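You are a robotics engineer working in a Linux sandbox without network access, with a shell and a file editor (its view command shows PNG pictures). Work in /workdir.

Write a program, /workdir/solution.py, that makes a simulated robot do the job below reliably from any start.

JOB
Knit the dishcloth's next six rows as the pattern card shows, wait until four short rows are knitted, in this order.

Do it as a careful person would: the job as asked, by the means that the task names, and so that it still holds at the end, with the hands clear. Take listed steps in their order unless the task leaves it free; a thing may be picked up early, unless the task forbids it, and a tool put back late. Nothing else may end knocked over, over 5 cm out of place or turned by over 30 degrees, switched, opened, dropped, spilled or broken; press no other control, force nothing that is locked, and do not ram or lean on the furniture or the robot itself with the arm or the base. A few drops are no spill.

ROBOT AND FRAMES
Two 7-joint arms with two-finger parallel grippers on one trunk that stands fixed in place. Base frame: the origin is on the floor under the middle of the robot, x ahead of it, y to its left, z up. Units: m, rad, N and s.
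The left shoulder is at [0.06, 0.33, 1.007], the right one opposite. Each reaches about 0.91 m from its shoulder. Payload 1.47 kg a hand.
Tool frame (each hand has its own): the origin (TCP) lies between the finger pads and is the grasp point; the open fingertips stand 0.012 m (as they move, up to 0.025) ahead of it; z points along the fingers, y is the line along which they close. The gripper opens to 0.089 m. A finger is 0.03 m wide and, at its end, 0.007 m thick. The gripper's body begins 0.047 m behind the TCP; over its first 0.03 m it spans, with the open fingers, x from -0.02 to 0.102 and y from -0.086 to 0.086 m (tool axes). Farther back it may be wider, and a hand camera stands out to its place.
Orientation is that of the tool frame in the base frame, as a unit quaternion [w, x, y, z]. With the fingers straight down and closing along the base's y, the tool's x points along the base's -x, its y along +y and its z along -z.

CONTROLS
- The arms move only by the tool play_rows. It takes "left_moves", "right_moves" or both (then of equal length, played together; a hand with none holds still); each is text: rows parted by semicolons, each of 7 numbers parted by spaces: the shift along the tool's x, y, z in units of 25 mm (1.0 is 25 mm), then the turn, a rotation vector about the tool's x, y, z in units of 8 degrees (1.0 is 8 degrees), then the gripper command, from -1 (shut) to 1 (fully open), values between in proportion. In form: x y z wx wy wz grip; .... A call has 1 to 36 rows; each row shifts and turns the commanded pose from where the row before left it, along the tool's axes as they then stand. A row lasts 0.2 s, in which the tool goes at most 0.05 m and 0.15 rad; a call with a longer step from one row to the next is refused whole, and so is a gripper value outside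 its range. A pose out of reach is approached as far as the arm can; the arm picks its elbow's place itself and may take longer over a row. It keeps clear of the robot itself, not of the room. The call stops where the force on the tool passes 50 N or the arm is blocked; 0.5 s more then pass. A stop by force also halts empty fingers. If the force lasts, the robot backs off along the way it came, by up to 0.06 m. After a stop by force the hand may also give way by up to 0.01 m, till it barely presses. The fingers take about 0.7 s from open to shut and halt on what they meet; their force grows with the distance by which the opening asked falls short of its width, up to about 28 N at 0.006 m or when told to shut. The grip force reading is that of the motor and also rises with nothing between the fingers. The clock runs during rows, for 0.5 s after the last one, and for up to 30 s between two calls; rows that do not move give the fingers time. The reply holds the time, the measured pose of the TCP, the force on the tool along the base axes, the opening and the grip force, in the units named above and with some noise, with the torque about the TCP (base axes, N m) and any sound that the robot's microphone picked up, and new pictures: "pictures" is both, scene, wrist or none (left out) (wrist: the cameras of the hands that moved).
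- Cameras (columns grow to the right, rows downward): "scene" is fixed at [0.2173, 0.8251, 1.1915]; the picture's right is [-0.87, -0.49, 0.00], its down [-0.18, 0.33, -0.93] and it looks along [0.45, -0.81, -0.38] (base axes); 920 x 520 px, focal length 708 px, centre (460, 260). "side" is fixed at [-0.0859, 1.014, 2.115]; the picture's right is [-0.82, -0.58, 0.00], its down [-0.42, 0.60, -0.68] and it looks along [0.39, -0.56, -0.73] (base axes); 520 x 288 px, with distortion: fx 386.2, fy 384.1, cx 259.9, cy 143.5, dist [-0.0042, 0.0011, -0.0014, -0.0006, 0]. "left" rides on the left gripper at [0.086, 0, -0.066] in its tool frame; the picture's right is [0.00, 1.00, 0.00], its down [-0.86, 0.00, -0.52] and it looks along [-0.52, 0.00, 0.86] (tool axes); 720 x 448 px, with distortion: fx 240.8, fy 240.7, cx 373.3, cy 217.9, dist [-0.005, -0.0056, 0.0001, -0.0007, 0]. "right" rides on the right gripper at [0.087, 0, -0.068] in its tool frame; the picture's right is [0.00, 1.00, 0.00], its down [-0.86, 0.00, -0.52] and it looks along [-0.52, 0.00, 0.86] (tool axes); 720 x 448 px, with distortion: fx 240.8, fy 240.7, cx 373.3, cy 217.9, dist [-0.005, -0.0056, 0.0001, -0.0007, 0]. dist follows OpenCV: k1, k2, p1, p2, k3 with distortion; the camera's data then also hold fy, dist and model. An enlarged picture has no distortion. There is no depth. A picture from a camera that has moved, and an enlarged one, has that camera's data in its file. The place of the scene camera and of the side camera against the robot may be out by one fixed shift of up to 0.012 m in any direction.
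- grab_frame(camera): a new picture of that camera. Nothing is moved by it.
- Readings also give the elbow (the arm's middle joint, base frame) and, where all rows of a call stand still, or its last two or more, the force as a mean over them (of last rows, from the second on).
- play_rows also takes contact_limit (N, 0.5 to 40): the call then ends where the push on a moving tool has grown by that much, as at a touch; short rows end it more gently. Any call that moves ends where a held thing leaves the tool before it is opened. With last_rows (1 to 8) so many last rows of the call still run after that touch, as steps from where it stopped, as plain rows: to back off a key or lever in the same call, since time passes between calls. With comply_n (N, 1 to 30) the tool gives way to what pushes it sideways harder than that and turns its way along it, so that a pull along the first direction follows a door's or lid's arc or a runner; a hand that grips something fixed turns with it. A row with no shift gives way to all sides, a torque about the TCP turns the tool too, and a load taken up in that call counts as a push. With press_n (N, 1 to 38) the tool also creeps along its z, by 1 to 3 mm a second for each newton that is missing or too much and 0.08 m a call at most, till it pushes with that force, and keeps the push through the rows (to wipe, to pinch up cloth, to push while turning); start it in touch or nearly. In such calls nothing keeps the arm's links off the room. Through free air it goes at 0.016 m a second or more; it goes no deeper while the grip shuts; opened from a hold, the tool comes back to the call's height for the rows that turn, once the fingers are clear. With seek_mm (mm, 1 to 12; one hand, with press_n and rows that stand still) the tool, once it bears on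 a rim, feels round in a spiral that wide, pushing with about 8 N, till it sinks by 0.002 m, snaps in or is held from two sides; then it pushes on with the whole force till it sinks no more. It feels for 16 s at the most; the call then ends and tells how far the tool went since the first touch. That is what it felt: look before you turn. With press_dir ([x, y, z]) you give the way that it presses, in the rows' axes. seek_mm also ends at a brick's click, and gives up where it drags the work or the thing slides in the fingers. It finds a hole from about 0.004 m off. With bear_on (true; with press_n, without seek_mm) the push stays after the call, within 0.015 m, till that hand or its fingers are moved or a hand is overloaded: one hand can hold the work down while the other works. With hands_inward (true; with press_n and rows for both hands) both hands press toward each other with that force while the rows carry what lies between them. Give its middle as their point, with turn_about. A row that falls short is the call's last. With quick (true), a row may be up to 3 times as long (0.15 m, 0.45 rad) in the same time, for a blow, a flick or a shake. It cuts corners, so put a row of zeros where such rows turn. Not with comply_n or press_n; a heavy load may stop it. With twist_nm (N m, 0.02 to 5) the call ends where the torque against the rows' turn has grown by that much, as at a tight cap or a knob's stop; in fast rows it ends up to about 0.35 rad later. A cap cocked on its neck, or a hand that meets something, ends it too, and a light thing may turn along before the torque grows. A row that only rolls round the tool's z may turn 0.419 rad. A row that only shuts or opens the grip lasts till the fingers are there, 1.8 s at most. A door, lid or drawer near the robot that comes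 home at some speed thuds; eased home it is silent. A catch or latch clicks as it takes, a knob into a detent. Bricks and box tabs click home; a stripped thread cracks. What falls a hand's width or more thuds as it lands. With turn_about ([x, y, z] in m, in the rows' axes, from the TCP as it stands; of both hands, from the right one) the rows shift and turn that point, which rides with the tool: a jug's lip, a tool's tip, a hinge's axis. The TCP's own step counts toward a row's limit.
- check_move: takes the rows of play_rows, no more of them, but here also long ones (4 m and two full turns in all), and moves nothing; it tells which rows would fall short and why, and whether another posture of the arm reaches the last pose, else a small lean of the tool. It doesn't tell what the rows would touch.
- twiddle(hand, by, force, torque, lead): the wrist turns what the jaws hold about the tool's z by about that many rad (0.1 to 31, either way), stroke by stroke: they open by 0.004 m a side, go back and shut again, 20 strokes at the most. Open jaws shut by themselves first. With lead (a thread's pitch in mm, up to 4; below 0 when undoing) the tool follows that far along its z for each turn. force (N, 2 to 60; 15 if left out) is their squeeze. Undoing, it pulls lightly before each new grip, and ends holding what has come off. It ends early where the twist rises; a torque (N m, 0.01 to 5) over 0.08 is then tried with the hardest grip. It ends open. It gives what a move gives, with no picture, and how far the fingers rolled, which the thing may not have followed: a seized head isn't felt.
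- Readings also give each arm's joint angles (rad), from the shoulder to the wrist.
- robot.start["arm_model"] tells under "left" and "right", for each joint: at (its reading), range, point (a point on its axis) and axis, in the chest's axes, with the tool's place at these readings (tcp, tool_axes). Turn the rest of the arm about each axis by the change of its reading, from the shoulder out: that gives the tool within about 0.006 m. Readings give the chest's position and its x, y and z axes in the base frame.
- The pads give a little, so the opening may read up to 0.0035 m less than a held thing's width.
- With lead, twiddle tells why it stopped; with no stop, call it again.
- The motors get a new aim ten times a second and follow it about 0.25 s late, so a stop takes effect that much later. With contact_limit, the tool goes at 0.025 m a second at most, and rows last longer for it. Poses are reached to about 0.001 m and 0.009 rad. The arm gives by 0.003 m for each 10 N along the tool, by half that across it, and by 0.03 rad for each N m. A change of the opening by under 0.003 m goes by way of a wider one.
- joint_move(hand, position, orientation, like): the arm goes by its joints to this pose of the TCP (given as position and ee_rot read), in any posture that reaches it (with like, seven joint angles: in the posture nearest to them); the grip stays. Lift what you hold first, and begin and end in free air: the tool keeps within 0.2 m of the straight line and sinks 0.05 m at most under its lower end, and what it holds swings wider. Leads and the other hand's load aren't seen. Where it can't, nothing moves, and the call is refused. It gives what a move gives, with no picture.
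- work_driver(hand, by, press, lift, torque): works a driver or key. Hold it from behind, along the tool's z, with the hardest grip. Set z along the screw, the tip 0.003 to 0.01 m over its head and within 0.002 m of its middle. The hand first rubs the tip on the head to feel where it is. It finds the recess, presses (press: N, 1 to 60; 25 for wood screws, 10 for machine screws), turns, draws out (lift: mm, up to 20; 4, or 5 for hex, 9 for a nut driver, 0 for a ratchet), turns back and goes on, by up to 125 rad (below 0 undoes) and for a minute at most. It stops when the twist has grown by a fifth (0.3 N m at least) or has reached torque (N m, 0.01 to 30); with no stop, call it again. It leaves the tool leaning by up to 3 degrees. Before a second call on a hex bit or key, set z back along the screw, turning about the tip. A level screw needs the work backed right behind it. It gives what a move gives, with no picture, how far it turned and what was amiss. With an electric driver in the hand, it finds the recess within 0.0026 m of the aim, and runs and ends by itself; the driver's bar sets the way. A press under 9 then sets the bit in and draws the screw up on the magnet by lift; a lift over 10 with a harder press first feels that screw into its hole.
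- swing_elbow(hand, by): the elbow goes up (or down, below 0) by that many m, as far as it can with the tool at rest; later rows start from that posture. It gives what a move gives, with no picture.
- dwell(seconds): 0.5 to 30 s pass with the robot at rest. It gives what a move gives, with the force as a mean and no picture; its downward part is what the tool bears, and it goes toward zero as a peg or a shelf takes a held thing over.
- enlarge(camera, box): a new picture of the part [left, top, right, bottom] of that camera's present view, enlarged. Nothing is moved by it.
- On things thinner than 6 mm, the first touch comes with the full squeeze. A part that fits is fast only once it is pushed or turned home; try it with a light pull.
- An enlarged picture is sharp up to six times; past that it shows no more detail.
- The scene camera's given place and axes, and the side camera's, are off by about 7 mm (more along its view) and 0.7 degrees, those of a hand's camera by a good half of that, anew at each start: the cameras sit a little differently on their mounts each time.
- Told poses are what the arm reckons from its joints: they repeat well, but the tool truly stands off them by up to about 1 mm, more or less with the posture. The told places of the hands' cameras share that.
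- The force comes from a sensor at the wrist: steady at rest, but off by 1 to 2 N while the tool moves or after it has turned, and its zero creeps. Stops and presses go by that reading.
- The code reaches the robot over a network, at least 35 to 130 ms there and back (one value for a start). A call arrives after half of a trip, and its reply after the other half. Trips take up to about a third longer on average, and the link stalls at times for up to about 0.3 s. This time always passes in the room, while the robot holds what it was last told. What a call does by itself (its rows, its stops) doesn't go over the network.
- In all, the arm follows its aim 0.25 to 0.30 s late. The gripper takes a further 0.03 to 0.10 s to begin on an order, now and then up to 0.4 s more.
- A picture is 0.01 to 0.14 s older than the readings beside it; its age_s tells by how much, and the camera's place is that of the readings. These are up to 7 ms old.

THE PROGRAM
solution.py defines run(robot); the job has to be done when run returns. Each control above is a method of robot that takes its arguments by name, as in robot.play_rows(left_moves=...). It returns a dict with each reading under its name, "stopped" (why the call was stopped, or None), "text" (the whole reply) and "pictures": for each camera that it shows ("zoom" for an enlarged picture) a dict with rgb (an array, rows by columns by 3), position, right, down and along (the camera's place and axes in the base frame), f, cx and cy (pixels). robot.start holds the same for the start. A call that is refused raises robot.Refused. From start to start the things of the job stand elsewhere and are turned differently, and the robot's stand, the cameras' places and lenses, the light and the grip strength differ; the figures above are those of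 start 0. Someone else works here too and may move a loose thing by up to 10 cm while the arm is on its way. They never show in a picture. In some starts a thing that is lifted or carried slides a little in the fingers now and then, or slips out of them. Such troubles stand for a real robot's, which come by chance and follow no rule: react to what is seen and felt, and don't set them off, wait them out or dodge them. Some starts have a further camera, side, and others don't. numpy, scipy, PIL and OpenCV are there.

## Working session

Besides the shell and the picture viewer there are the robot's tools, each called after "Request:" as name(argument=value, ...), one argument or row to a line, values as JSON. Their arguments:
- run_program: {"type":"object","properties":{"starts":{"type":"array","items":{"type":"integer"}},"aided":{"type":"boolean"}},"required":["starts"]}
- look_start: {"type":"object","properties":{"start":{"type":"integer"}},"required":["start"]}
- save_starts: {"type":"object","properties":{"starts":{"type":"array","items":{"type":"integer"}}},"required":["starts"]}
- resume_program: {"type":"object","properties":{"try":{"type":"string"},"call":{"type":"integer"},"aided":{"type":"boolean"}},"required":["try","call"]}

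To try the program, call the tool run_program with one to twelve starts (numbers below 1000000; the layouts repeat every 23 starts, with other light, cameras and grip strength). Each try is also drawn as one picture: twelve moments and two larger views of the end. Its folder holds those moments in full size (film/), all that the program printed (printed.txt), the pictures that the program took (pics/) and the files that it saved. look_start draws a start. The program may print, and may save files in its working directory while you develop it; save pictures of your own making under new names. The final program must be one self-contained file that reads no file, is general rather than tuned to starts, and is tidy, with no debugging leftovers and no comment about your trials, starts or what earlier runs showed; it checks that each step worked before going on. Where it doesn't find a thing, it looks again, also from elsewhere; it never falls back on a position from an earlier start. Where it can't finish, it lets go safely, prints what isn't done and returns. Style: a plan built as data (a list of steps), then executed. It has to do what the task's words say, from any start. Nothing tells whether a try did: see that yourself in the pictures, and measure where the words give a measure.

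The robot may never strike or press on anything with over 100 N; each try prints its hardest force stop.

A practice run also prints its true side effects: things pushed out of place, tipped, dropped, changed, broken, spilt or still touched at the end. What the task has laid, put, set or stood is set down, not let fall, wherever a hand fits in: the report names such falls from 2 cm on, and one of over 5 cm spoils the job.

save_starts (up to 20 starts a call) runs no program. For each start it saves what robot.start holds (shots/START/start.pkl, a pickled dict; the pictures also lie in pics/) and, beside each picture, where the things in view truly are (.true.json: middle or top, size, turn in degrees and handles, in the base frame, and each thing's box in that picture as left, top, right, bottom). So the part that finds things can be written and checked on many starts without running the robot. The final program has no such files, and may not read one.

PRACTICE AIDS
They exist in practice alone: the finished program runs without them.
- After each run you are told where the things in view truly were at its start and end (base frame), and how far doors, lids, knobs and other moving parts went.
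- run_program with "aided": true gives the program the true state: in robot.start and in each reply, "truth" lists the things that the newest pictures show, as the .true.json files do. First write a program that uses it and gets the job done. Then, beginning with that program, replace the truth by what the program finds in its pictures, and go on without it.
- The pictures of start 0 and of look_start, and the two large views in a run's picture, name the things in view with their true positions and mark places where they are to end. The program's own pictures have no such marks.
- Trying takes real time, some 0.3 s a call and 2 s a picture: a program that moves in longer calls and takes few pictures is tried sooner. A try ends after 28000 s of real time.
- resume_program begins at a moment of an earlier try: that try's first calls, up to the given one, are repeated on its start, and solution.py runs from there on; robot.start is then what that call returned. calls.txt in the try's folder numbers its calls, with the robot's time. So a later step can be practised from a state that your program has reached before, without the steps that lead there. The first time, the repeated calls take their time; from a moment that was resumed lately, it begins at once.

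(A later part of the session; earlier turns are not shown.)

Request:
run_program(
  starts=[69,70,71,72,73,74,76,79],
  aided=true,
)

```text
start 69: the program ran to its end; ended at 75 s after 24 calls; force stops 0; side effects: none; picture: runs/027_start69/film.png
truly, at the start (base frame, m): knitting machine middle [0.675, -0.05, 0.736], turned -90.0 degrees; stitch dial middle [0.651, 0.226, 0.834], turned to 120.0 degrees (shut 0.0, open 240.0); carriage handle middle [0.687, 0.226, 0.861], turned to 0.0 degrees (shut 0.0, open 80.0); carriage middle [0.644, 0.226, 0.813], slid to -0.276 (shut -0.44, open 0.44); right hold lever middle [0.687, 0.147, 0.805], slid to 0.0 (shut 0.0, open 0.013); left hold lever middle [0.687, 0.304, 0.805], slid to 0.0 (shut 0.0, open 0.013); right slip lever middle [0.713, 0.127, 0.816], slid to 0.0 (shut 0.0, open 0.013); left slip lever middle [0.713, 0.324, 0.816], slid to 0.0 (shut 0.0, open 0.013); twenty-fifth left needle middle [0.706, 0.109, 0.795], slid to 0.0 (shut 0.0, open 0.07); twenty-fourth left needle middle [0.706, 0.103, 0.795], slid to 0.0 (shut 0.0, open 0.07); fourteenth left needle middle [0.636, 0.038, 0.795], slid to 0.0695 (shut 0.0, open 0.07); sixty-second left needle middle [0.706, 0.35, 0.795], slid to 0.0 (shut 0.0, open 0.07); thirteenth left needle middle [0.636, 0.031, 0.795], slid to 0.0695 (shut 0.0, open 0.07); twelfth left needle middle [0.636, 0.025, 0.795], slid to 0.0695 (shut 0.0, open 0.07); eleventh left needle middle [0.636, 0.018, 0.795], slid to 0.0695 (shut 0.0, open 0.07); tenth left needle middle [0.636, 0.012, 0.795], slid to 0.0695 (shut 0.0, open 0.07)
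truly, at the end (base frame, m): knitting machine middle [0.675, -0.05, 0.736], turned -90.0 degrees; yarn clip middle [0.609, -0.046, 0.695], turned -154.0 degrees; orange clip jaw middle [0.616, -0.046, 0.697], turned to 16.8 degrees (shut 0.0, open 44.0); cast-on comb middle [0.606, -0.03, 0.72], turned -90.0 degrees; waste yarn tail middle [0.618, -0.043, 0.705]; carriage middle [0.644, -0.108, 0.813], slid to 0.0579 (shut -0.44, open 0.44); comb's hanging weight middle [0.608, -0.035, 0.668], turned -90.0 degrees; knitting middle [0.607, -0.002, 0.756], its own corners [[0.608, 0.028, 0.717], [0.608, -0.053, 0.745], [0.608, -0.05, 0.781], [0.608, 0.046, 0.781]], 18% lying open; stitch dial middle [0.651, -0.108, 0.834], turned to 120.0 degrees (shut 0.0, open 240.0); right hold lever middle [0.674, -0.187, 0.805], slid to 0.013 (shut 0.0, open 0.013); first left needle middle [0.686, -0.047, 0.795], slid to 0.02 (shut 0.0, open 0.07); second left needle middle [0.683, -0.04, 0.795], slid to 0.0221 (shut 0.0, open 0.07); third left needle middle [0.683, -0.034, 0.795], slid to 0.0221 (shut 0.0, open 0.07); fourth left needle middle [0.683, -0.027, 0.795], slid to 0.0221 (shut 0.0, open 0.07); carriage handle middle [0.687, -0.108, 0.861], turned to -0.0 degrees (shut 0.0, open 80.0); fifth left needle middle [0.683, -0.021, 0.795], slid to 0.0221 (shut 0.0, open 0.07)
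truly, parts that move: stitch dial turns from 0 (shut) to 240 (open) degrees: 120 at the start, 120 to 120 on the way, 120 at the end; carriage handle turns from 0 (shut) to 80 (open) degrees: 0 at the start, 0 to 0 on the way, -0 at the end; carriage slides from -440 (shut) to 440 (open) mm: -276 at the start, -276 to 57.9 on the way, 57.9 at the end; right hold lever slides from 0 (shut) to 13 (open) mm: 0 at the start, 0 to 13 on the way, 13 at the end; left hold lever slides from 0 (shut) to 13 (open) mm: 0 at the start, 0 to 0 on the way, 0 at the end; right slip lever slides from 0 (shut) to 13 (open) mm: 0 at the start, 0 to 0 on the way, 0 at the end; left slip lever slides from 0 (shut) to 13 (open) mm: 0 at the start, 0 to 0 on the way, 0 at the end; twenty-fifth left needle slides from 0 (shut) to 70 (open) mm: 0 at the start, 0 to 0 on the way, 0 at the end

start 70: the program ran to its end; ended at 74 s after 24 calls; force stops 0; side effects: none; picture: runs/027_start70/film.png
truly, at the start (base frame, m): knitting machine middle [0.575, 0.0, 0.736], turned -90.0 degrees; fourteenth left needle middle [0.536, 0.088, 0.795], slid to 0.0695 (shut 0.0, open 0.07); thirteenth left needle middle [0.536, 0.081, 0.795], slid to 0.0695 (shut 0.0, open 0.07); twelfth left needle middle [0.536, 0.075, 0.795], slid to 0.0695 (shut 0.0, open 0.07); eleventh left needle middle [0.536, 0.068, 0.795], slid to 0.0695 (shut 0.0, open 0.07); tenth left needle middle [0.536, 0.062, 0.795], slid to 0.0695 (shut 0.0, open 0.07); ninth left needle middle [0.536, 0.055, 0.795], slid to 0.0695 (shut 0.0, open 0.07); eighth left needle middle [0.536, 0.049, 0.795], slid to 0.0695 (shut 0.0, open 0.07); stitch dial middle [0.551, 0.276, 0.834], turned to 120.0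 degrees (shut 0.0, open 240.0); seventh left needle middle [0.536, 0.042, 0.795], slid to 0.0695 (shut 0.0, open 0.07); carriage handle middle [0.587, 0.276, 0.861], turned to 0.0 degrees (shut 0.0, open 80.0); sixth left needle middle [0.536, 0.036, 0.795], slid to 0.0695 (shut 0.0, open 0.07); fifth left needle middle [0.536, 0.029, 0.795], slid to 0.0695 (shut 0.0, open 0.07); right hold lever middle [0.587, 0.197, 0.805], slid to 0.0 (shut 0.0, open 0.013); fifteenth left needle middle [0.583, 0.094, 0.795], slid to 0.0225 (shut 0.0, open 0.07); fourth left needle middle [0.536, 0.023, 0.795], slid to 0.0695 (shut 0.0, open 0.07)
truly, at the end (base frame, m): knitting machine middle [0.575, 0.0, 0.736], turned -90.0 degrees; yarn clip middle [0.509, 0.004, 0.695], turned -154.0 degrees; orange clip jaw middle [0.516, 0.004, 0.697], turned to 16.8 degrees (shut 0.0, open 44.0); cast-on comb middle [0.506, 0.02, 0.72], turned -90.0 degrees; waste yarn tail middle [0.518, 0.007, 0.705]; carriage middle [0.544, -0.057, 0.813], slid to 0.057 (shut -0.44, open 0.44); comb's hanging weight middle [0.508, 0.015, 0.668], turned -90.0 degrees; knitting middle [0.507, 0.048, 0.756], its own corners [[0.508, 0.078, 0.717], [0.508, -0.003, 0.745], [0.508, 0.0, 0.781], [0.508, 0.096, 0.781]], 18% lying open; stitch dial middle [0.551, -0.057, 0.834], turned to 120.0 degrees (shut 0.0, open 240.0); right hold lever middle [0.574, -0.136, 0.805], slid to 0.013 (shut 0.0, open 0.013); first left needle middle [0.586, 0.003, 0.795], slid to 0.0196 (shut 0.0, open 0.07); second left needle middle [0.583, 0.01, 0.795], slid to 0.0221 (shut 0.0, open 0.07); third left needle middle [0.583, 0.016, 0.795], slid to 0.0221 (shut 0.0, open 0.07); fourth left needle middle [0.583, 0.023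, 0.795], slid to 0.0221 (shut 0.0, open 0.07); carriage handle middle [0.587, -0.057, 0.861], turned to -0.0 degrees (shut 0.0, open 80.0); fifth left needle middle [0.583, 0.029, 0.795], slid to 0.0221 (shut 0.0, open 0.07)
truly, parts that move: fourteenth left needle slides from 0 (shut) to 70 (open) mm: 69.5 at the start, 22.1 to 69.5 on the way, 22.1 at the end; thirteenth left needle slides from 0 (shut) to 70 (open) mm: 69.5 at the start, 22.1 to 69.5 on the way, 22.1 at the end; twelfth left needle slides from 0 (shut) to 70 (open) mm: 69.5 at the start, 22.1 to 69.5 on the way, 22.1 at the end; eleventh left needle slides from 0 (shut) to 70 (open) mm: 69.5 at the start, 22.1 to 69.5 on the way, 22.1 at the end; tenth left needle slides from 0 (shut) to 70 (open) mm: 69.5 at the start, 22.1 to 69.5 on the way, 22.1 at the end; ninth left needle slides from 0 (shut) to 70 (open) mm: 69.5 at the start, 22.1 to 69.5 on the way, 22.1 at the end; eighth left needle slides from 0 (shut) to 70 (open) mm: 69.5 at the start, 22.1 to 69.5 on the way, 22.1 at the end; stitch dial turns from 0 (shut) to 240 (open) degrees: 120 at the start, 120 to 120 on the way, 120 at the end

start 71: the program ran to its end; ended at 75 s after 24 calls; force stops 0; side effects: none; picture: runs/027_start71/film.png
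truly, at the start (base frame, m): knitting machine middle [0.625, 0.1, 0.736], turned -90.0 degrees; fourteenth left needle middle [0.586, 0.188, 0.795], slid to 0.0695 (shut 0.0, open 0.07); thirteenth left needle middle [0.586, 0.181, 0.795], slid to 0.0695 (shut 0.0, open 0.07); twelfth left needle middle [0.586, 0.175, 0.795], slid to 0.0695 (shut 0.0, open 0.07); stitch dial middle [0.601, 0.376, 0.834], turned to 120.0 degrees (shut 0.0, open 240.0); eleventh left needle middle [0.586, 0.168, 0.795], slid to 0.0695 (shut 0.0, open 0.07); tenth left needle middle [0.586, 0.162, 0.795], slid to 0.0695 (shut 0.0, open 0.07); ninth left needle middle [0.586, 0.155, 0.795], slid to 0.0695 (shut 0.0, open 0.07); eighth left needle middle [0.586, 0.149, 0.795], slid to 0.0695 (shut 0.0, open 0.07); seventh left needle middle [0.586, 0.142, 0.795], slid to 0.0695 (shut 0.0, open 0.07); carriage handle middle [0.637, 0.376, 0.861], turned to 0.0 degrees (shut 0.0, open 80.0); sixth left needle middle [0.586, 0.136, 0.795], slid to 0.0695 (shut 0.0, open 0.07); carriage middle [0.594, 0.376, 0.813], slid to -0.276 (shut -0.44, open 0.44); fifth left needle middle [0.586, 0.129, 0.795], slid to 0.0695 (shut 0.0, open 0.07); fourth left needle middle [0.586, 0.123, 0.795], slid to 0.0695 (shut 0.0, open 0.07); third left needle middle [0.586, 0.116, 0.795], slid to 0.0695 (shut 0.0, open 0.07)
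truly, at the end (base frame, m): knitting machine middle [0.625, 0.1, 0.736], turned -90.0 degrees; yarn clip middle [0.56, 0.104, 0.695], turned -154.0 degrees; cast-on comb middle [0.556, 0.12, 0.72], turned -90.0 degrees; orange clip jaw middle [0.566, 0.104, 0.697], turned to 16.8 degrees (shut 0.0, open 44.0); waste yarn tail middle [0.569, 0.107, 0.705]; carriage middle [0.594, 0.043, 0.813], slid to 0.0566 (shut -0.44, open 0.44); comb's hanging weight middle [0.558, 0.115, 0.668], turned -90.0 degrees; knitting middle [0.557, 0.148, 0.756], its own corners [[0.558, 0.178, 0.717], [0.558, 0.097, 0.745], [0.558, 0.1, 0.781], [0.558, 0.196, 0.781]], 18% lying open; stitch dial middle [0.601, 0.043, 0.834], turned to 120.0 degrees (shut 0.0, open 240.0); right hold lever middle [0.624, -0.035, 0.805], slid to 0.013 (shut 0.0, open 0.013); first left needle middle [0.636, 0.103, 0.795], slid to 0.0194 (shut 0.0, open 0.07); second left needle middle [0.633, 0.11, 0.795], slid to 0.0221 (shut 0.0, open 0.07); third left needle middle [0.633, 0.116, 0.795], slid to 0.0221 (shut 0.0, open 0.07); fourth left needle middle [0.633, 0.123, 0.795], slid to 0.0221 (shut 0.0, open 0.07); carriage handle middle [0.637, 0.043, 0.861], turned to -0.0 degrees (shut 0.0, open 80.0); fifth left needle middle [0.633, 0.129, 0.795], slid to 0.0221 (shut 0.0, open 0.07)
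truly, parts that move: fourteenth left needle slides from 0 (shut) to 70 (open) mm: 69.5 at the start, 22.1 to 69.5 on the way, 22.1 at the end; thirteenth left needle slides from 0 (shut) to 70 (open) mm: 69.5 at the start, 22.1 to 69.5 on the way, 22.1 at the end; twelfth left needle slides from 0 (shut) to 70 (open) mm: 69.5 at the start, 22.1 to 69.5 on the way, 22.1 at the end; stitch dial turns from 0 (shut) to 240 (open) degrees: 120 at the start, 120 to 120 on the way, 120 at the end; eleventh left needle slides from 0 (shut) to 70 (open) mm: 69.5 at the start, 22.1 to 69.5 on the way, 22.1 at the end; tenth left needle slides from 0 (shut) to 70 (open) mm: 69.5 at the start, 22.1 to 69.5 on the way, 22.1 at the end; ninth left needle slides from 0 (shut) to 70 (open) mm: 69.5 at the start, 22.1 to 69.5 on the way, 22.1 at the end; eighth left needle slides from 0 (shut) to 70 (open) mm: 69.5 at the start, 22.1 to 69.5 on the way, 22.1 at the end

start 72: the program ran to its end; ended at 74 s after 24 calls; force stops 0; side effects: none; picture: runs/027_start72/film.png
truly, at the start (base frame, m): knitting machine middle [0.625, -0.05, 0.736], turned -90.0 degrees; carriage handle middle [0.637, 0.226, 0.861], turned to 0.0 degrees (shut 0.0, open 80.0); stitch dial middle [0.601, 0.226, 0.834], turned to 120.0 degrees (shut 0.0, open 240.0); carriage middle [0.594, 0.226, 0.813], slid to -0.276 (shut -0.44, open 0.44); right hold lever middle [0.637, 0.147, 0.805], slid to 0.0 (shut 0.0, open 0.013); right slip lever middle [0.663, 0.127, 0.816], slid to 0.0 (shut 0.0, open 0.013); twenty-seventh left needle middle [0.656, 0.122, 0.795], slid to 0.0 (shut 0.0, open 0.07); twenty-sixth left needle middle [0.656, 0.116, 0.795], slid to 0.0 (shut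 0.0, open 0.07); left hold lever middle [0.637, 0.304, 0.805], slid to 0.0 (shut 0.0, open 0.013); twenty-fifth left needle middle [0.656, 0.109, 0.795], slid to 0.0 (shut 0.0, open 0.07); twenty-second left needle middle [0.656, 0.09, 0.795], slid to 0.0 (shut 0.0, open 0.07); twenty-first left needle middle [0.656, 0.083, 0.795], slid to 0.0 (shut 0.0, open 0.07); left slip lever middle [0.663, 0.324, 0.816], slid to 0.0 (shut 0.0, open 0.013); twentieth left needle middle [0.656, 0.077, 0.795], slid to 0.0 (shut 0.0, open 0.07); nineteenth left needle middle [0.656, 0.07, 0.795], slid to 0.0 (shut 0.0, open 0.07); fourteenth left needle middle [0.586, 0.038, 0.795], slid to 0.0695 (shut 0.0, open 0.07)
truly, at the end (base frame, m): knitting machine middle [0.625, -0.05, 0.736], turned -90.0 degrees; yarn clip middle [0.559, -0.046, 0.695], turned -154.0 degrees; cast-on comb middle [0.556, -0.03, 0.72], turned -90.0 degrees; orange clip jaw middle [0.566, -0.046, 0.697], turned to 16.8 degrees (shut 0.0, open 44.0); waste yarn tail middle [0.569, -0.043, 0.705]; carriage middle [0.594, -0.107, 0.813], slid to 0.0567 (shut -0.44, open 0.44); knitting middle [0.557, -0.002, 0.756], its own corners [[0.558, 0.028, 0.717], [0.558, -0.053, 0.745], [0.558, -0.05, 0.781], [0.558, 0.046, 0.781]], 18% lying open; comb's hanging weight middle [0.558, -0.035, 0.668], turned -90.0 degrees; stitch dial middle [0.601, -0.107, 0.834], turned to 120.0 degrees (shut 0.0, open 240.0); right hold lever middle [0.624, -0.185, 0.805], slid to 0.013 (shut 0.0, open 0.013); fourteenth right needle middle [0.656, -0.138, 0.795], slid to 0.0 (shut 0.0, open 0.07); thirteenth right needle middle [0.656, -0.131, 0.795], slid to 0.0 (shut 0.0, open 0.07); sixteenth right needle middle [0.656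, -0.151, 0.795], slid to 0.0 (shut 0.0, open 0.07); twelfth right needle middle [0.656, -0.125, 0.795], slid to 0.0 (shut 0.0, open 0.07); seventeenth right needle middle [0.656, -0.157, 0.795], slid to 0.0 (shut 0.0, open 0.07); eleventh right needle middle [0.656, -0.118, 0.795], slid to 0.0 (shut 0.0, open 0.07)
truly, parts that move: carriage handle turns from 0 (shut) to 80 (open) degrees: 0 at the start, 0 to 0 on the way, -0 at the end; stitch dial turns from 0 (shut) to 240 (open) degrees: 120 at the start, 120 to 120 on the way, 120 at the end; carriage slides from -440 (shut) to 440 (open) mm: -276 at the start, -276 to 56.7 on the way, 56.7 at the end; right hold lever slides from 0 (shut) to 13 (open) mm: 0 at the start, 0 to 13 on the way, 13 at the end; right slip lever slides from 0 (shut) to 13 (open) mm: 0 at the start, 0 to 0 on the way, 0 at the end; twenty-seventh left needle slides from 0 (shut) to 70 (open) mm: 0 at the start, 0 to 0 on the way, 0 at the end; twenty-sixth left needle slides from 0 (shut) to 70 (open) mm: 0 at the start, 0 to 0 on the way, 0 at the end; left hold lever slides from 0 (shut) to 13 (open) mm: 0 at the start, 0 to 0 on the way, 0 at the end

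start 73: the program ran to its end; ended at 72 s after 23 calls; force stops 0; side effects: none; picture: runs/027_start73/film.png
truly, at the start (base frame, m): knitting machine middle [0.575, -0.1, 0.736], turned -90.0 degrees; stitch dial middle [0.551, 0.176, 0.834], turned to 120.0 degrees (shut 0.0, open 240.0); carriage handle middle [0.587, 0.176, 0.861], turned to 0.0 degrees (shut 0.0, open 80.0); carriage middle [0.544, 0.176, 0.813], slid to -0.276 (shut -0.44, open 0.44); right hold lever middle [0.587, 0.097, 0.805], slid to 0.0 (shut 0.0, open 0.013); right slip lever middle [0.613, 0.077, 0.816], slid to 0.0 (shut 0.0, open 0.013); fourteenth left needle middle [0.536, -0.012, 0.795], slid to 0.0695 (shut 0.0, open 0.07); thirteenth left needle middle [0.536, -0.019, 0.795], slid to 0.0695 (shut 0.0, open 0.07); twelfth left needle middle [0.536, -0.025, 0.795], slid to 0.0695 (shut 0.0, open 0.07); twenty-eighth left needle middle [0.606, 0.079, 0.795], slid to 0.0 (shut 0.0, open 0.07); twenty-seventh left needle middle [0.606, 0.072, 0.795], slid to 0.0 (shut 0.0, open 0.07); twenty-sixth left needle middle [0.606, 0.066, 0.795], slid to 0.0 (shut 0.0, open 0.07); eleventh left needle middle [0.536, -0.032, 0.795], slid to 0.0695 (shut 0.0, open 0.07); twenty-fifth left needle middle [0.606, 0.059, 0.795], slid to 0.0 (shut 0.0, open 0.07); twenty-fourth left needle middle [0.606, 0.053, 0.795], slid to 0.0 (shut 0.0, open 0.07); twenty-third left needle middle [0.606, 0.046, 0.795], slid to 0.0 (shut 0.0, open 0.07)
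truly, at the end (base frame, m): knitting machine middle [0.575, -0.1, 0.736], turned -90.0 degrees; yarn clip middle [0.51, -0.096, 0.695], turned -154.0 degrees; orange clip jaw middle [0.516, -0.096, 0.697], turned to 16.8 degrees (shut 0.0, open 44.0); cast-on comb middle [0.506, -0.08, 0.72], turned -90.0 degrees; waste yarn tail middle [0.518, -0.093, 0.705]; carriage middle [0.544, -0.159, 0.813], slid to 0.0587 (shut -0.44, open 0.44); comb's hanging weight middle [0.508, -0.085, 0.669], turned -90.0 degrees; knitting middle [0.507, -0.052, 0.756], its own corners [[0.508, -0.022, 0.717], [0.508, -0.103, 0.745], [0.508, -0.1, 0.781], [0.508, -0.004, 0.781]], 18% lying open; stitch dial middle [0.551, -0.159, 0.834], turned to 120.0 degrees (shut 0.0, open 240.0); right hold lever middle [0.574, -0.237, 0.805], slid to 0.013 (shut 0.0, open 0.013); first left needle middle [0.585, -0.097, 0.795], slid to 0.0204 (shut 0.0, open 0.07); second left needle middle [0.583, -0.09, 0.795], slid to 0.0221 (shut 0.0, open 0.07); third left needle middle [0.583, -0.084, 0.795], slid to 0.0221 (shut 0.0, open 0.07); fourth left needle middle [0.583, -0.077, 0.795], slid to 0.0221 (shut 0.0, open 0.07); carriage handle middle [0.587, -0.159, 0.861], turned to -0.0 degrees (shut 0.0, open 80.0); fifth left needle middle [0.583, -0.071, 0.795], slid to 0.0221 (shut 0.0, open 0.07)
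truly, parts that move: stitch dial turns from 0 (shut) to 240 (open) degrees: 120 at the start, 120 to 120 on the way, 120 at the end; carriage handle turns from 0 (shut) to 80 (open) degrees: 0 at the start, 0 to 0 on the way, -0 at the end; carriage slides from -440 (shut) to 440 (open) mm: -276 at the start, -276 to 58.7 on the way, 58.7 at the end; right hold lever slides from 0 (shut) to 13 (open) mm: 0 at the start, 0 to 13 on the way, 13 at the end; right slip lever slides from 0 (shut) to 13 (open) mm: 0 at the start, 0 to 0 on the way, 0 at the end; fourteenth left needle slides from 0 (shut) to 70 (open) mm: 69.5 at the start, 22.1 to 69.5 on the way, 22.1 at the end; thirteenth left needle slides from 0 (shut) to 70 (open) mm: 69.5 at the start, 22.1 to 69.5 on the way, 22.1 at the end; twelfth left needle slides from 0 (shut) to 70 (open) mm: 69.5 at the start, 22.1 to 69.5 on the way, 22.1 at the end

start 74: the program ran to its end; ended at 73 s after 24 calls; force stops 0; side effects: none; picture: runs/027_start74/film.png
truly, at the start (base frame, m): knitting machine middle [0.575, 0.05, 0.736], turned -90.0 degrees; carriage handle middle [0.587, 0.326, 0.861], turned to 0.0 degrees (shut 0.0, open 80.0); stitch dial middle [0.551, 0.326, 0.834], turned to 120.0 degrees (shut 0.0, open 240.0); carriage middle [0.544, 0.326, 0.813], slid to -0.276 (shut -0.44, open 0.44); right hold lever middle [0.587, 0.247, 0.805], slid to 0.0 (shut 0.0, open 0.013); right slip lever middle [0.613, 0.227, 0.816], slid to 0.0 (shut 0.0, open 0.013); left hold lever middle [0.587, 0.404, 0.805], slid to 0.0 (shut 0.0, open 0.013); twenty-seventh left needle middle [0.606, 0.222, 0.795], slid to 0.0 (shut 0.0, open 0.07); twenty-sixth left needle middle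 [0.606, 0.216, 0.795], slid to 0.0 (shut 0.0, open 0.07); left slip lever middle [0.613, 0.424, 0.816], slid to 0.0 (shut 0.0, open 0.013); fourteenth left needle middle [0.536, 0.138, 0.795], slid to 0.0695 (shut 0.0, open 0.07); thirteenth left needle middle [0.536, 0.131, 0.795], slid to 0.0695 (shut 0.0, open 0.07); twelfth left needle middle [0.536, 0.125, 0.795], slid to 0.0695 (shut 0.0, open 0.07); eleventh left needle middle [0.536, 0.118, 0.795], slid to 0.0695 (shut 0.0, open 0.07); tenth left needle middle [0.536, 0.112, 0.795], slid to 0.0695 (shut 0.0, open 0.07); yarn tension dial middle [0.678, 0.122, 1.187], turned to 90.0 degrees (shut 0.0, open 180.0)
truly, at the end (base frame, m): knitting machine middle [0.575, 0.05, 0.736], turned -90.0 degrees; yarn clip middle [0.509, 0.054, 0.695], turned -154.0 degrees; cast-on comb middle [0.506, 0.07, 0.72], turned -90.0 degrees; orange clip jaw middle [0.516, 0.054, 0.697], turned to 16.8 degrees (shut 0.0, open 44.0); waste yarn tail middle [0.519, 0.057, 0.705]; carriage middle [0.544, -0.007, 0.813], slid to 0.0567 (shut -0.44, open 0.44); comb's hanging weight middle [0.508, 0.065, 0.668], turned -90.0 degrees; knitting middle [0.507, 0.098, 0.756], its own corners [[0.508, 0.128, 0.717], [0.508, 0.047, 0.745], [0.508, 0.05, 0.781], [0.508, 0.146, 0.781]], 18% lying open; stitch dial middle [0.551, -0.007, 0.834], turned to 120.0 degrees (shut 0.0, open 240.0); right hold lever middle [0.574, -0.085, 0.805], slid to 0.013 (shut 0.0, open 0.013); seventeenth right needle middle [0.606, -0.057, 0.795], slid to 0.0 (shut 0.0, open 0.07); first left needle middle [0.586, 0.053, 0.795], slid to 0.0195 (shut 0.0, open 0.07); second left needle middle [0.583, 0.06, 0.795], slid to 0.0221 (shut 0.0, open 0.07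); third left needle middle [0.583, 0.066, 0.795], slid to 0.0221 (shut 0.0, open 0.07); fourth left needle middle [0.583, 0.073, 0.795], slid to 0.0221 (shut 0.0, open 0.07); twenty-sixth right needle middle [0.606, -0.116, 0.795], slid to 0.0 (shut 0.0, open 0.07)
truly, parts that move: carriage handle turns from 0 (shut) to 80 (open) degrees: 0 at the start, 0 to 0 on the way, 0 at the end; stitch dial turns from 0 (shut) to 240 (open) degrees: 120 at the start, 120 to 120 on the way, 120 at the end; carriage slides from -440 (shut) to 440 (open) mm: -276 at the start, -276 to 56.7 on the way, 56.7 at the end; right hold lever slides from 0 (shut) to 13 (open) mm: 0 at the start, 0 to 13 on the way, 13 at the end; right slip lever slides from 0 (shut) to 13 (open) mm: 0 at the start, 0 to 0 on the way, 0 at the end; left hold lever slides from 0 (shut) to 13 (open) mm: 0 at the start, 0 to 0 on the way, 0 at the end; twenty-seventh left needle slides from 0 (shut) to 70 (open) mm: 0 at the start, 0 to 0 on the way, 0 at the end; twenty-sixth left needle slides from 0 (shut) to 70 (open) mm: 0 at the start, 0 to 0 on the way, 0 at the end

start 76: the program ran to its end; ended at 73 s after 24 calls; force stops 0; side effects: none; picture: runs/027_start76/film.png
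truly, at the start (base frame, m): knitting machine middle [0.625, 0.05, 0.736], turned -90.0 degrees; fourteenth left needle middle [0.586, 0.138, 0.795], slid to 0.0695 (shut 0.0, open 0.07); thirteenth left needle middle [0.586, 0.131, 0.795], slid to 0.0695 (shut 0.0, open 0.07); twelfth left needle middle [0.586, 0.125, 0.795], slid to 0.0695 (shut 0.0, open 0.07); eleventh left needle middle [0.586, 0.118, 0.795], slid to 0.0695 (shut 0.0, open 0.07); stitch dial middle [0.601, 0.326, 0.834], turned to 120.0 degrees (shut 0.0, open 240.0); tenth left needle middle [0.586, 0.112, 0.795], slid to 0.0695 (shut 0.0, open 0.07); ninth left needle middle [0.586, 0.105, 0.795], slid to 0.0695 (shut 0.0, open 0.07); eighth left needle middle [0.586, 0.099, 0.795], slid to 0.0695 (shut 0.0, open 0.07); carriage handle middle [0.637, 0.326, 0.861], turned to 0.0 degrees (shut 0.0, open 80.0); seventh left needle middle [0.586, 0.092, 0.795], slid to 0.0695 (shut 0.0, open 0.07); sixth left needle middle [0.586, 0.086, 0.795], slid to 0.0695 (shut 0.0, open 0.07); carriage middle [0.594, 0.326, 0.813], slid to -0.276 (shut -0.44, open 0.44); fifth left needle middle [0.586, 0.079, 0.795], slid to 0.0695 (shut 0.0, open 0.07); fourth left needle middle [0.586, 0.073, 0.795], slid to 0.0695 (shut 0.0, open 0.07); third left needle middle [0.586, 0.066, 0.795], slid to 0.0695 (shut 0.0, open 0.07)
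truly, at the end (base frame, m): knitting machine middle [0.625, 0.05, 0.736], turned -90.0 degrees; cast-on comb middle [0.556, 0.07, 0.72], turned -90.0 degrees; yarn clip middle [0.568, 0.059, 0.696], turned -150.0 degrees; carriage middle [0.594, -0.006, 0.813], slid to 0.0563 (shut -0.44, open 0.44); waste yarn tail middle [0.576, 0.06, 0.707]; orange clip jaw middle [0.575, 0.059, 0.698], turned to 16.7 degrees (shut 0.0, open 44.0); comb's hanging weight middle [0.557, 0.065, 0.668], turned -90.0 degrees; knitting middle [0.557, 0.098, 0.756], its own corners [[0.557, 0.128, 0.717], [0.558, 0.047, 0.745], [0.558, 0.05, 0.781], [0.558, 0.146, 0.781]], 16% lying open; stitch dial middle [0.601, -0.006, 0.834], turned to 120.0 degrees (shut 0.0, open 240.0); right hold lever middle [0.624, -0.085, 0.805], slid to 0.013 (shut 0.0, open 0.013); first left needle middle [0.636, 0.053, 0.795], slid to 0.0193 (shut 0.0, open 0.07); second left needle middle [0.633, 0.06, 0.795], slid to 0.0221 (shut 0.0, open 0.07); third left needle middle [0.633, 0.066, 0.795], slid to 0.0221 (shut 0.0, open 0.07); fourth left needle middle [0.633, 0.073, 0.795], slid to 0.0221 (shut 0.0, open 0.07); carriage handle middle [0.637, -0.007, 0.861], turned to -0.0 degrees (shut 0.0, open 80.0); fifth left needle middle [0.633, 0.079, 0.795], slid to 0.0221 (shut 0.0, open 0.07)
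truly, parts that move: fourteenth left needle slides from 0 (shut) to 70 (open) mm: 69.5 at the start, 22.1 to 69.5 on the way, 22.1 at the end; thirteenth left needle slides from 0 (shut) to 70 (open) mm: 69.5 at the start, 22.1 to 69.5 on the way, 22.1 at the end; twelfth left needle slides from 0 (shut) to 70 (open) mm: 69.5 at the start, 22.1 to 69.5 on the way, 22.1 at the end; eleventh left needle slides from 0 (shut) to 70 (open) mm: 69.5 at the start, 22.1 to 69.5 on the way, 22.1 at the end; stitch dial turns from 0 (shut) to 240 (open) degrees: 120 at the start, 120 to 120 on the way, 120 at the end; tenth left needle slides from 0 (shut) to 70 (open) mm: 69.5 at the start, 22.1 to 69.5 on the way, 22.1 at the end; ninth left needle slides from 0 (shut) to 70 (open) mm: 69.5 at the start, 22.1 to 69.5 on the way, 22.1 at the end; eighth left needle slides from 0 (shut) to 70 (open) mm: 69.5 at the start, 22.1 to 69.5 on the way, 22.1 at the end

start 79: the program ran to its end; ended at 71 s after 23 calls; force stops 0; side effects: none; picture: runs/027_start79/film.png
truly, at the start (base frame, m): knitting machine middle [0.675, 0.05, 0.736], turned -90.0 degrees; stitch dial middle [0.651, 0.326, 0.834], turned to 120.0 degrees (shut 0.0, open 240.0); carriage handle middle [0.687, 0.326, 0.861], turned to 0.0 degrees (shut 0.0, open 80.0); carriage middle [0.644, 0.326, 0.813], slid to -0.276 (shut -0.44, open 0.44); fourteenth left needle middle [0.636, 0.138, 0.795], slid to 0.0695 (shut 0.0, open 0.07); thirteenth left needle middle [0.636, 0.131, 0.795], slid to 0.0695 (shut 0.0, open 0.07); twelfth left needle middle [0.636, 0.125, 0.795], slid to 0.0695 (shut 0.0, open 0.07); eleventh left needle middle [0.636, 0.118, 0.795], slid to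 0.0695 (shut 0.0, open 0.07); tenth left needle middle [0.636, 0.112, 0.795], slid to 0.0695 (shut 0.0, open 0.07); ninth left needle middle [0.636, 0.105, 0.795], slid to 0.0695 (shut 0.0, open 0.07); eighth left needle middle [0.636, 0.099, 0.795], slid to 0.0695 (shut 0.0, open 0.07); right hold lever middle [0.687, 0.247, 0.805], slid to 0.0 (shut 0.0, open 0.013); seventh left needle middle [0.636, 0.092, 0.795], slid to 0.0695 (shut 0.0, open 0.07); sixth left needle middle [0.636, 0.086, 0.795], slid to 0.0695 (shut 0.0, open 0.07); fifth left needle middle [0.636, 0.079, 0.795], slid to 0.0695 (shut 0.0, open 0.07); first left needle middle [0.636, 0.053, 0.795], slid to 0.0695 (shut 0.0, open 0.07)
truly, at the end (base frame, m): knitting machine middle [0.675, 0.05, 0.736], turned -90.0 degrees; yarn clip middle [0.61, 0.054, 0.695], turned -154.0 degrees; orange clip jaw middle [0.616, 0.054, 0.697], turned to 16.7 degrees (shut 0.0, open 44.0); cast-on comb middle [0.606, 0.07, 0.72], turned -90.0 degrees; waste yarn tail middle [0.618, 0.057, 0.705]; carriage middle [0.644, -0.005, 0.813], slid to 0.0553 (shut -0.44, open 0.44); comb's hanging weight middle [0.608, 0.065, 0.668], turned -90.0 degrees; knitting middle [0.607, 0.098, 0.756], its own corners [[0.608, 0.128, 0.717], [0.608, 0.047, 0.745], [0.608, 0.05, 0.781], [0.608, 0.146, 0.781]], 18% lying open; stitch dial middle [0.651, -0.005, 0.834], turned to 120.0 degrees (shut 0.0, open 240.0); right hold lever middle [0.674, -0.084, 0.805], slid to 0.013 (shut 0.0, open 0.013); first left needle middle [0.687, 0.053, 0.795], slid to 0.0188 (shut 0.0, open 0.07); second left needle middle [0.684, 0.06, 0.795], slid to 0.0219 (shut 0.0, open 0.07); third left needle middle [0.683, 0.066, 0.795], slid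 to 0.0221 (shut 0.0, open 0.07); fourth left needle middle [0.683, 0.073, 0.795], slid to 0.0221 (shut 0.0, open 0.07); carriage handle middle [0.687, -0.006, 0.861], turned to -0.0 degrees (shut 0.0, open 80.0); fifth left needle middle [0.683, 0.079, 0.795], slid to 0.0221 (shut 0.0, open 0.07)
truly, parts that move: stitch dial turns from 0 (shut) to 240 (open) degrees: 120 at the start, 120 to 120 on the way, 120 at the end; carriage handle turns from 0 (shut) to 80 (open) degrees: 0 at the start, 0 to 0 on the way, -0 at the end; carriage slides from -440 (shut) to 440 (open) mm: -276 at the start, -276 to 55.3 on the way, 55.3 at the end; fourteenth left needle slides from 0 (shut) to 70 (open) mm: 69.5 at the start, 22.1 to 69.5 on the way, 22.1 at the end; thirteenth left needle slides from 0 (shut) to 70 (open) mm: 69.5 at the start, 22.1 to 69.5 on the way, 22.1 at the end; twelfth left needle slides from 0 (shut) to 70 (open) mm: 69.5 at the start, 22.1 to 69.5 on the way, 22.1 at the end; eleventh left needle slides from 0 (shut) to 70 (open) mm: 69.5 at the start, 22.1 to 69.5 on the way, 22.1 at the end; tenth left needle slides from 0 (shut) to 70 (open) mm: 69.5 at the start, 22.1 to 69.5 on the way, 22.1 at the end
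```

```bash
cd /workdir; for f in runs/027_*/log.txt; do echo -n "${f:9:7} "; cut -c1-170 $f; done
```

```text
start69 passed t=0.0 | -66,4,695 -154.0 80 | -69,20,720 -90.0 22 | -67,15,668 -90.0 0 | jaw 16.8 [-0.07, 0.98, 0.18] 
start70 passed t=0.0 | -66,4,695 -154.0 79 | -69,20,720 -90.0 22 | -67,15,668 -90.0 0 | jaw 16.8 [-0.07, 0.98, 0.18] 
start71 passed t=0.0 | -65,4,695 -154.0 80 | -69,20,720 -90.0 22 | -67,15,668 -90.0 1 | jaw 16.8 [-0.08, 0.98, 0.18] 
start72 passed t=0.0 | -66,4,695 -154.0 79 | -69,20,720 -90.0 22 | -67,15,668 -90.0 0 | jaw 16.8 [-0.07, 0.98, 0.18] 
start73 passed t=0.0 | -65,4,695 -154.0 80 | -69,20,720 -90.0 22 | -67,15,669 -90.0 1 | jaw 16.8 [-0.07, 0.98, 0.18] 
start74 passed t=0.0 | -66,4,695 -154.0 79 | -69,20,720 -90.0 22 | -67,15,668 -90.0 0 | jaw 16.8 [-0.07, 0.98, 0.18] 
start76 passed t=0.0 | -57,9,696 -150.0 77 | -69,20,720 -90.0 22 | -68,15,668 -90.0 1 | jaw 16.7 [-0.07, 0.97, 0.22] 
start79 passed t=0.0 | -65,4,695 -154.0 79 | -69,20,720 -90.0 22 | -67,15,668 -90.0 1 | jaw 16.7 [-0.07, 0.98, 0.18] 
```

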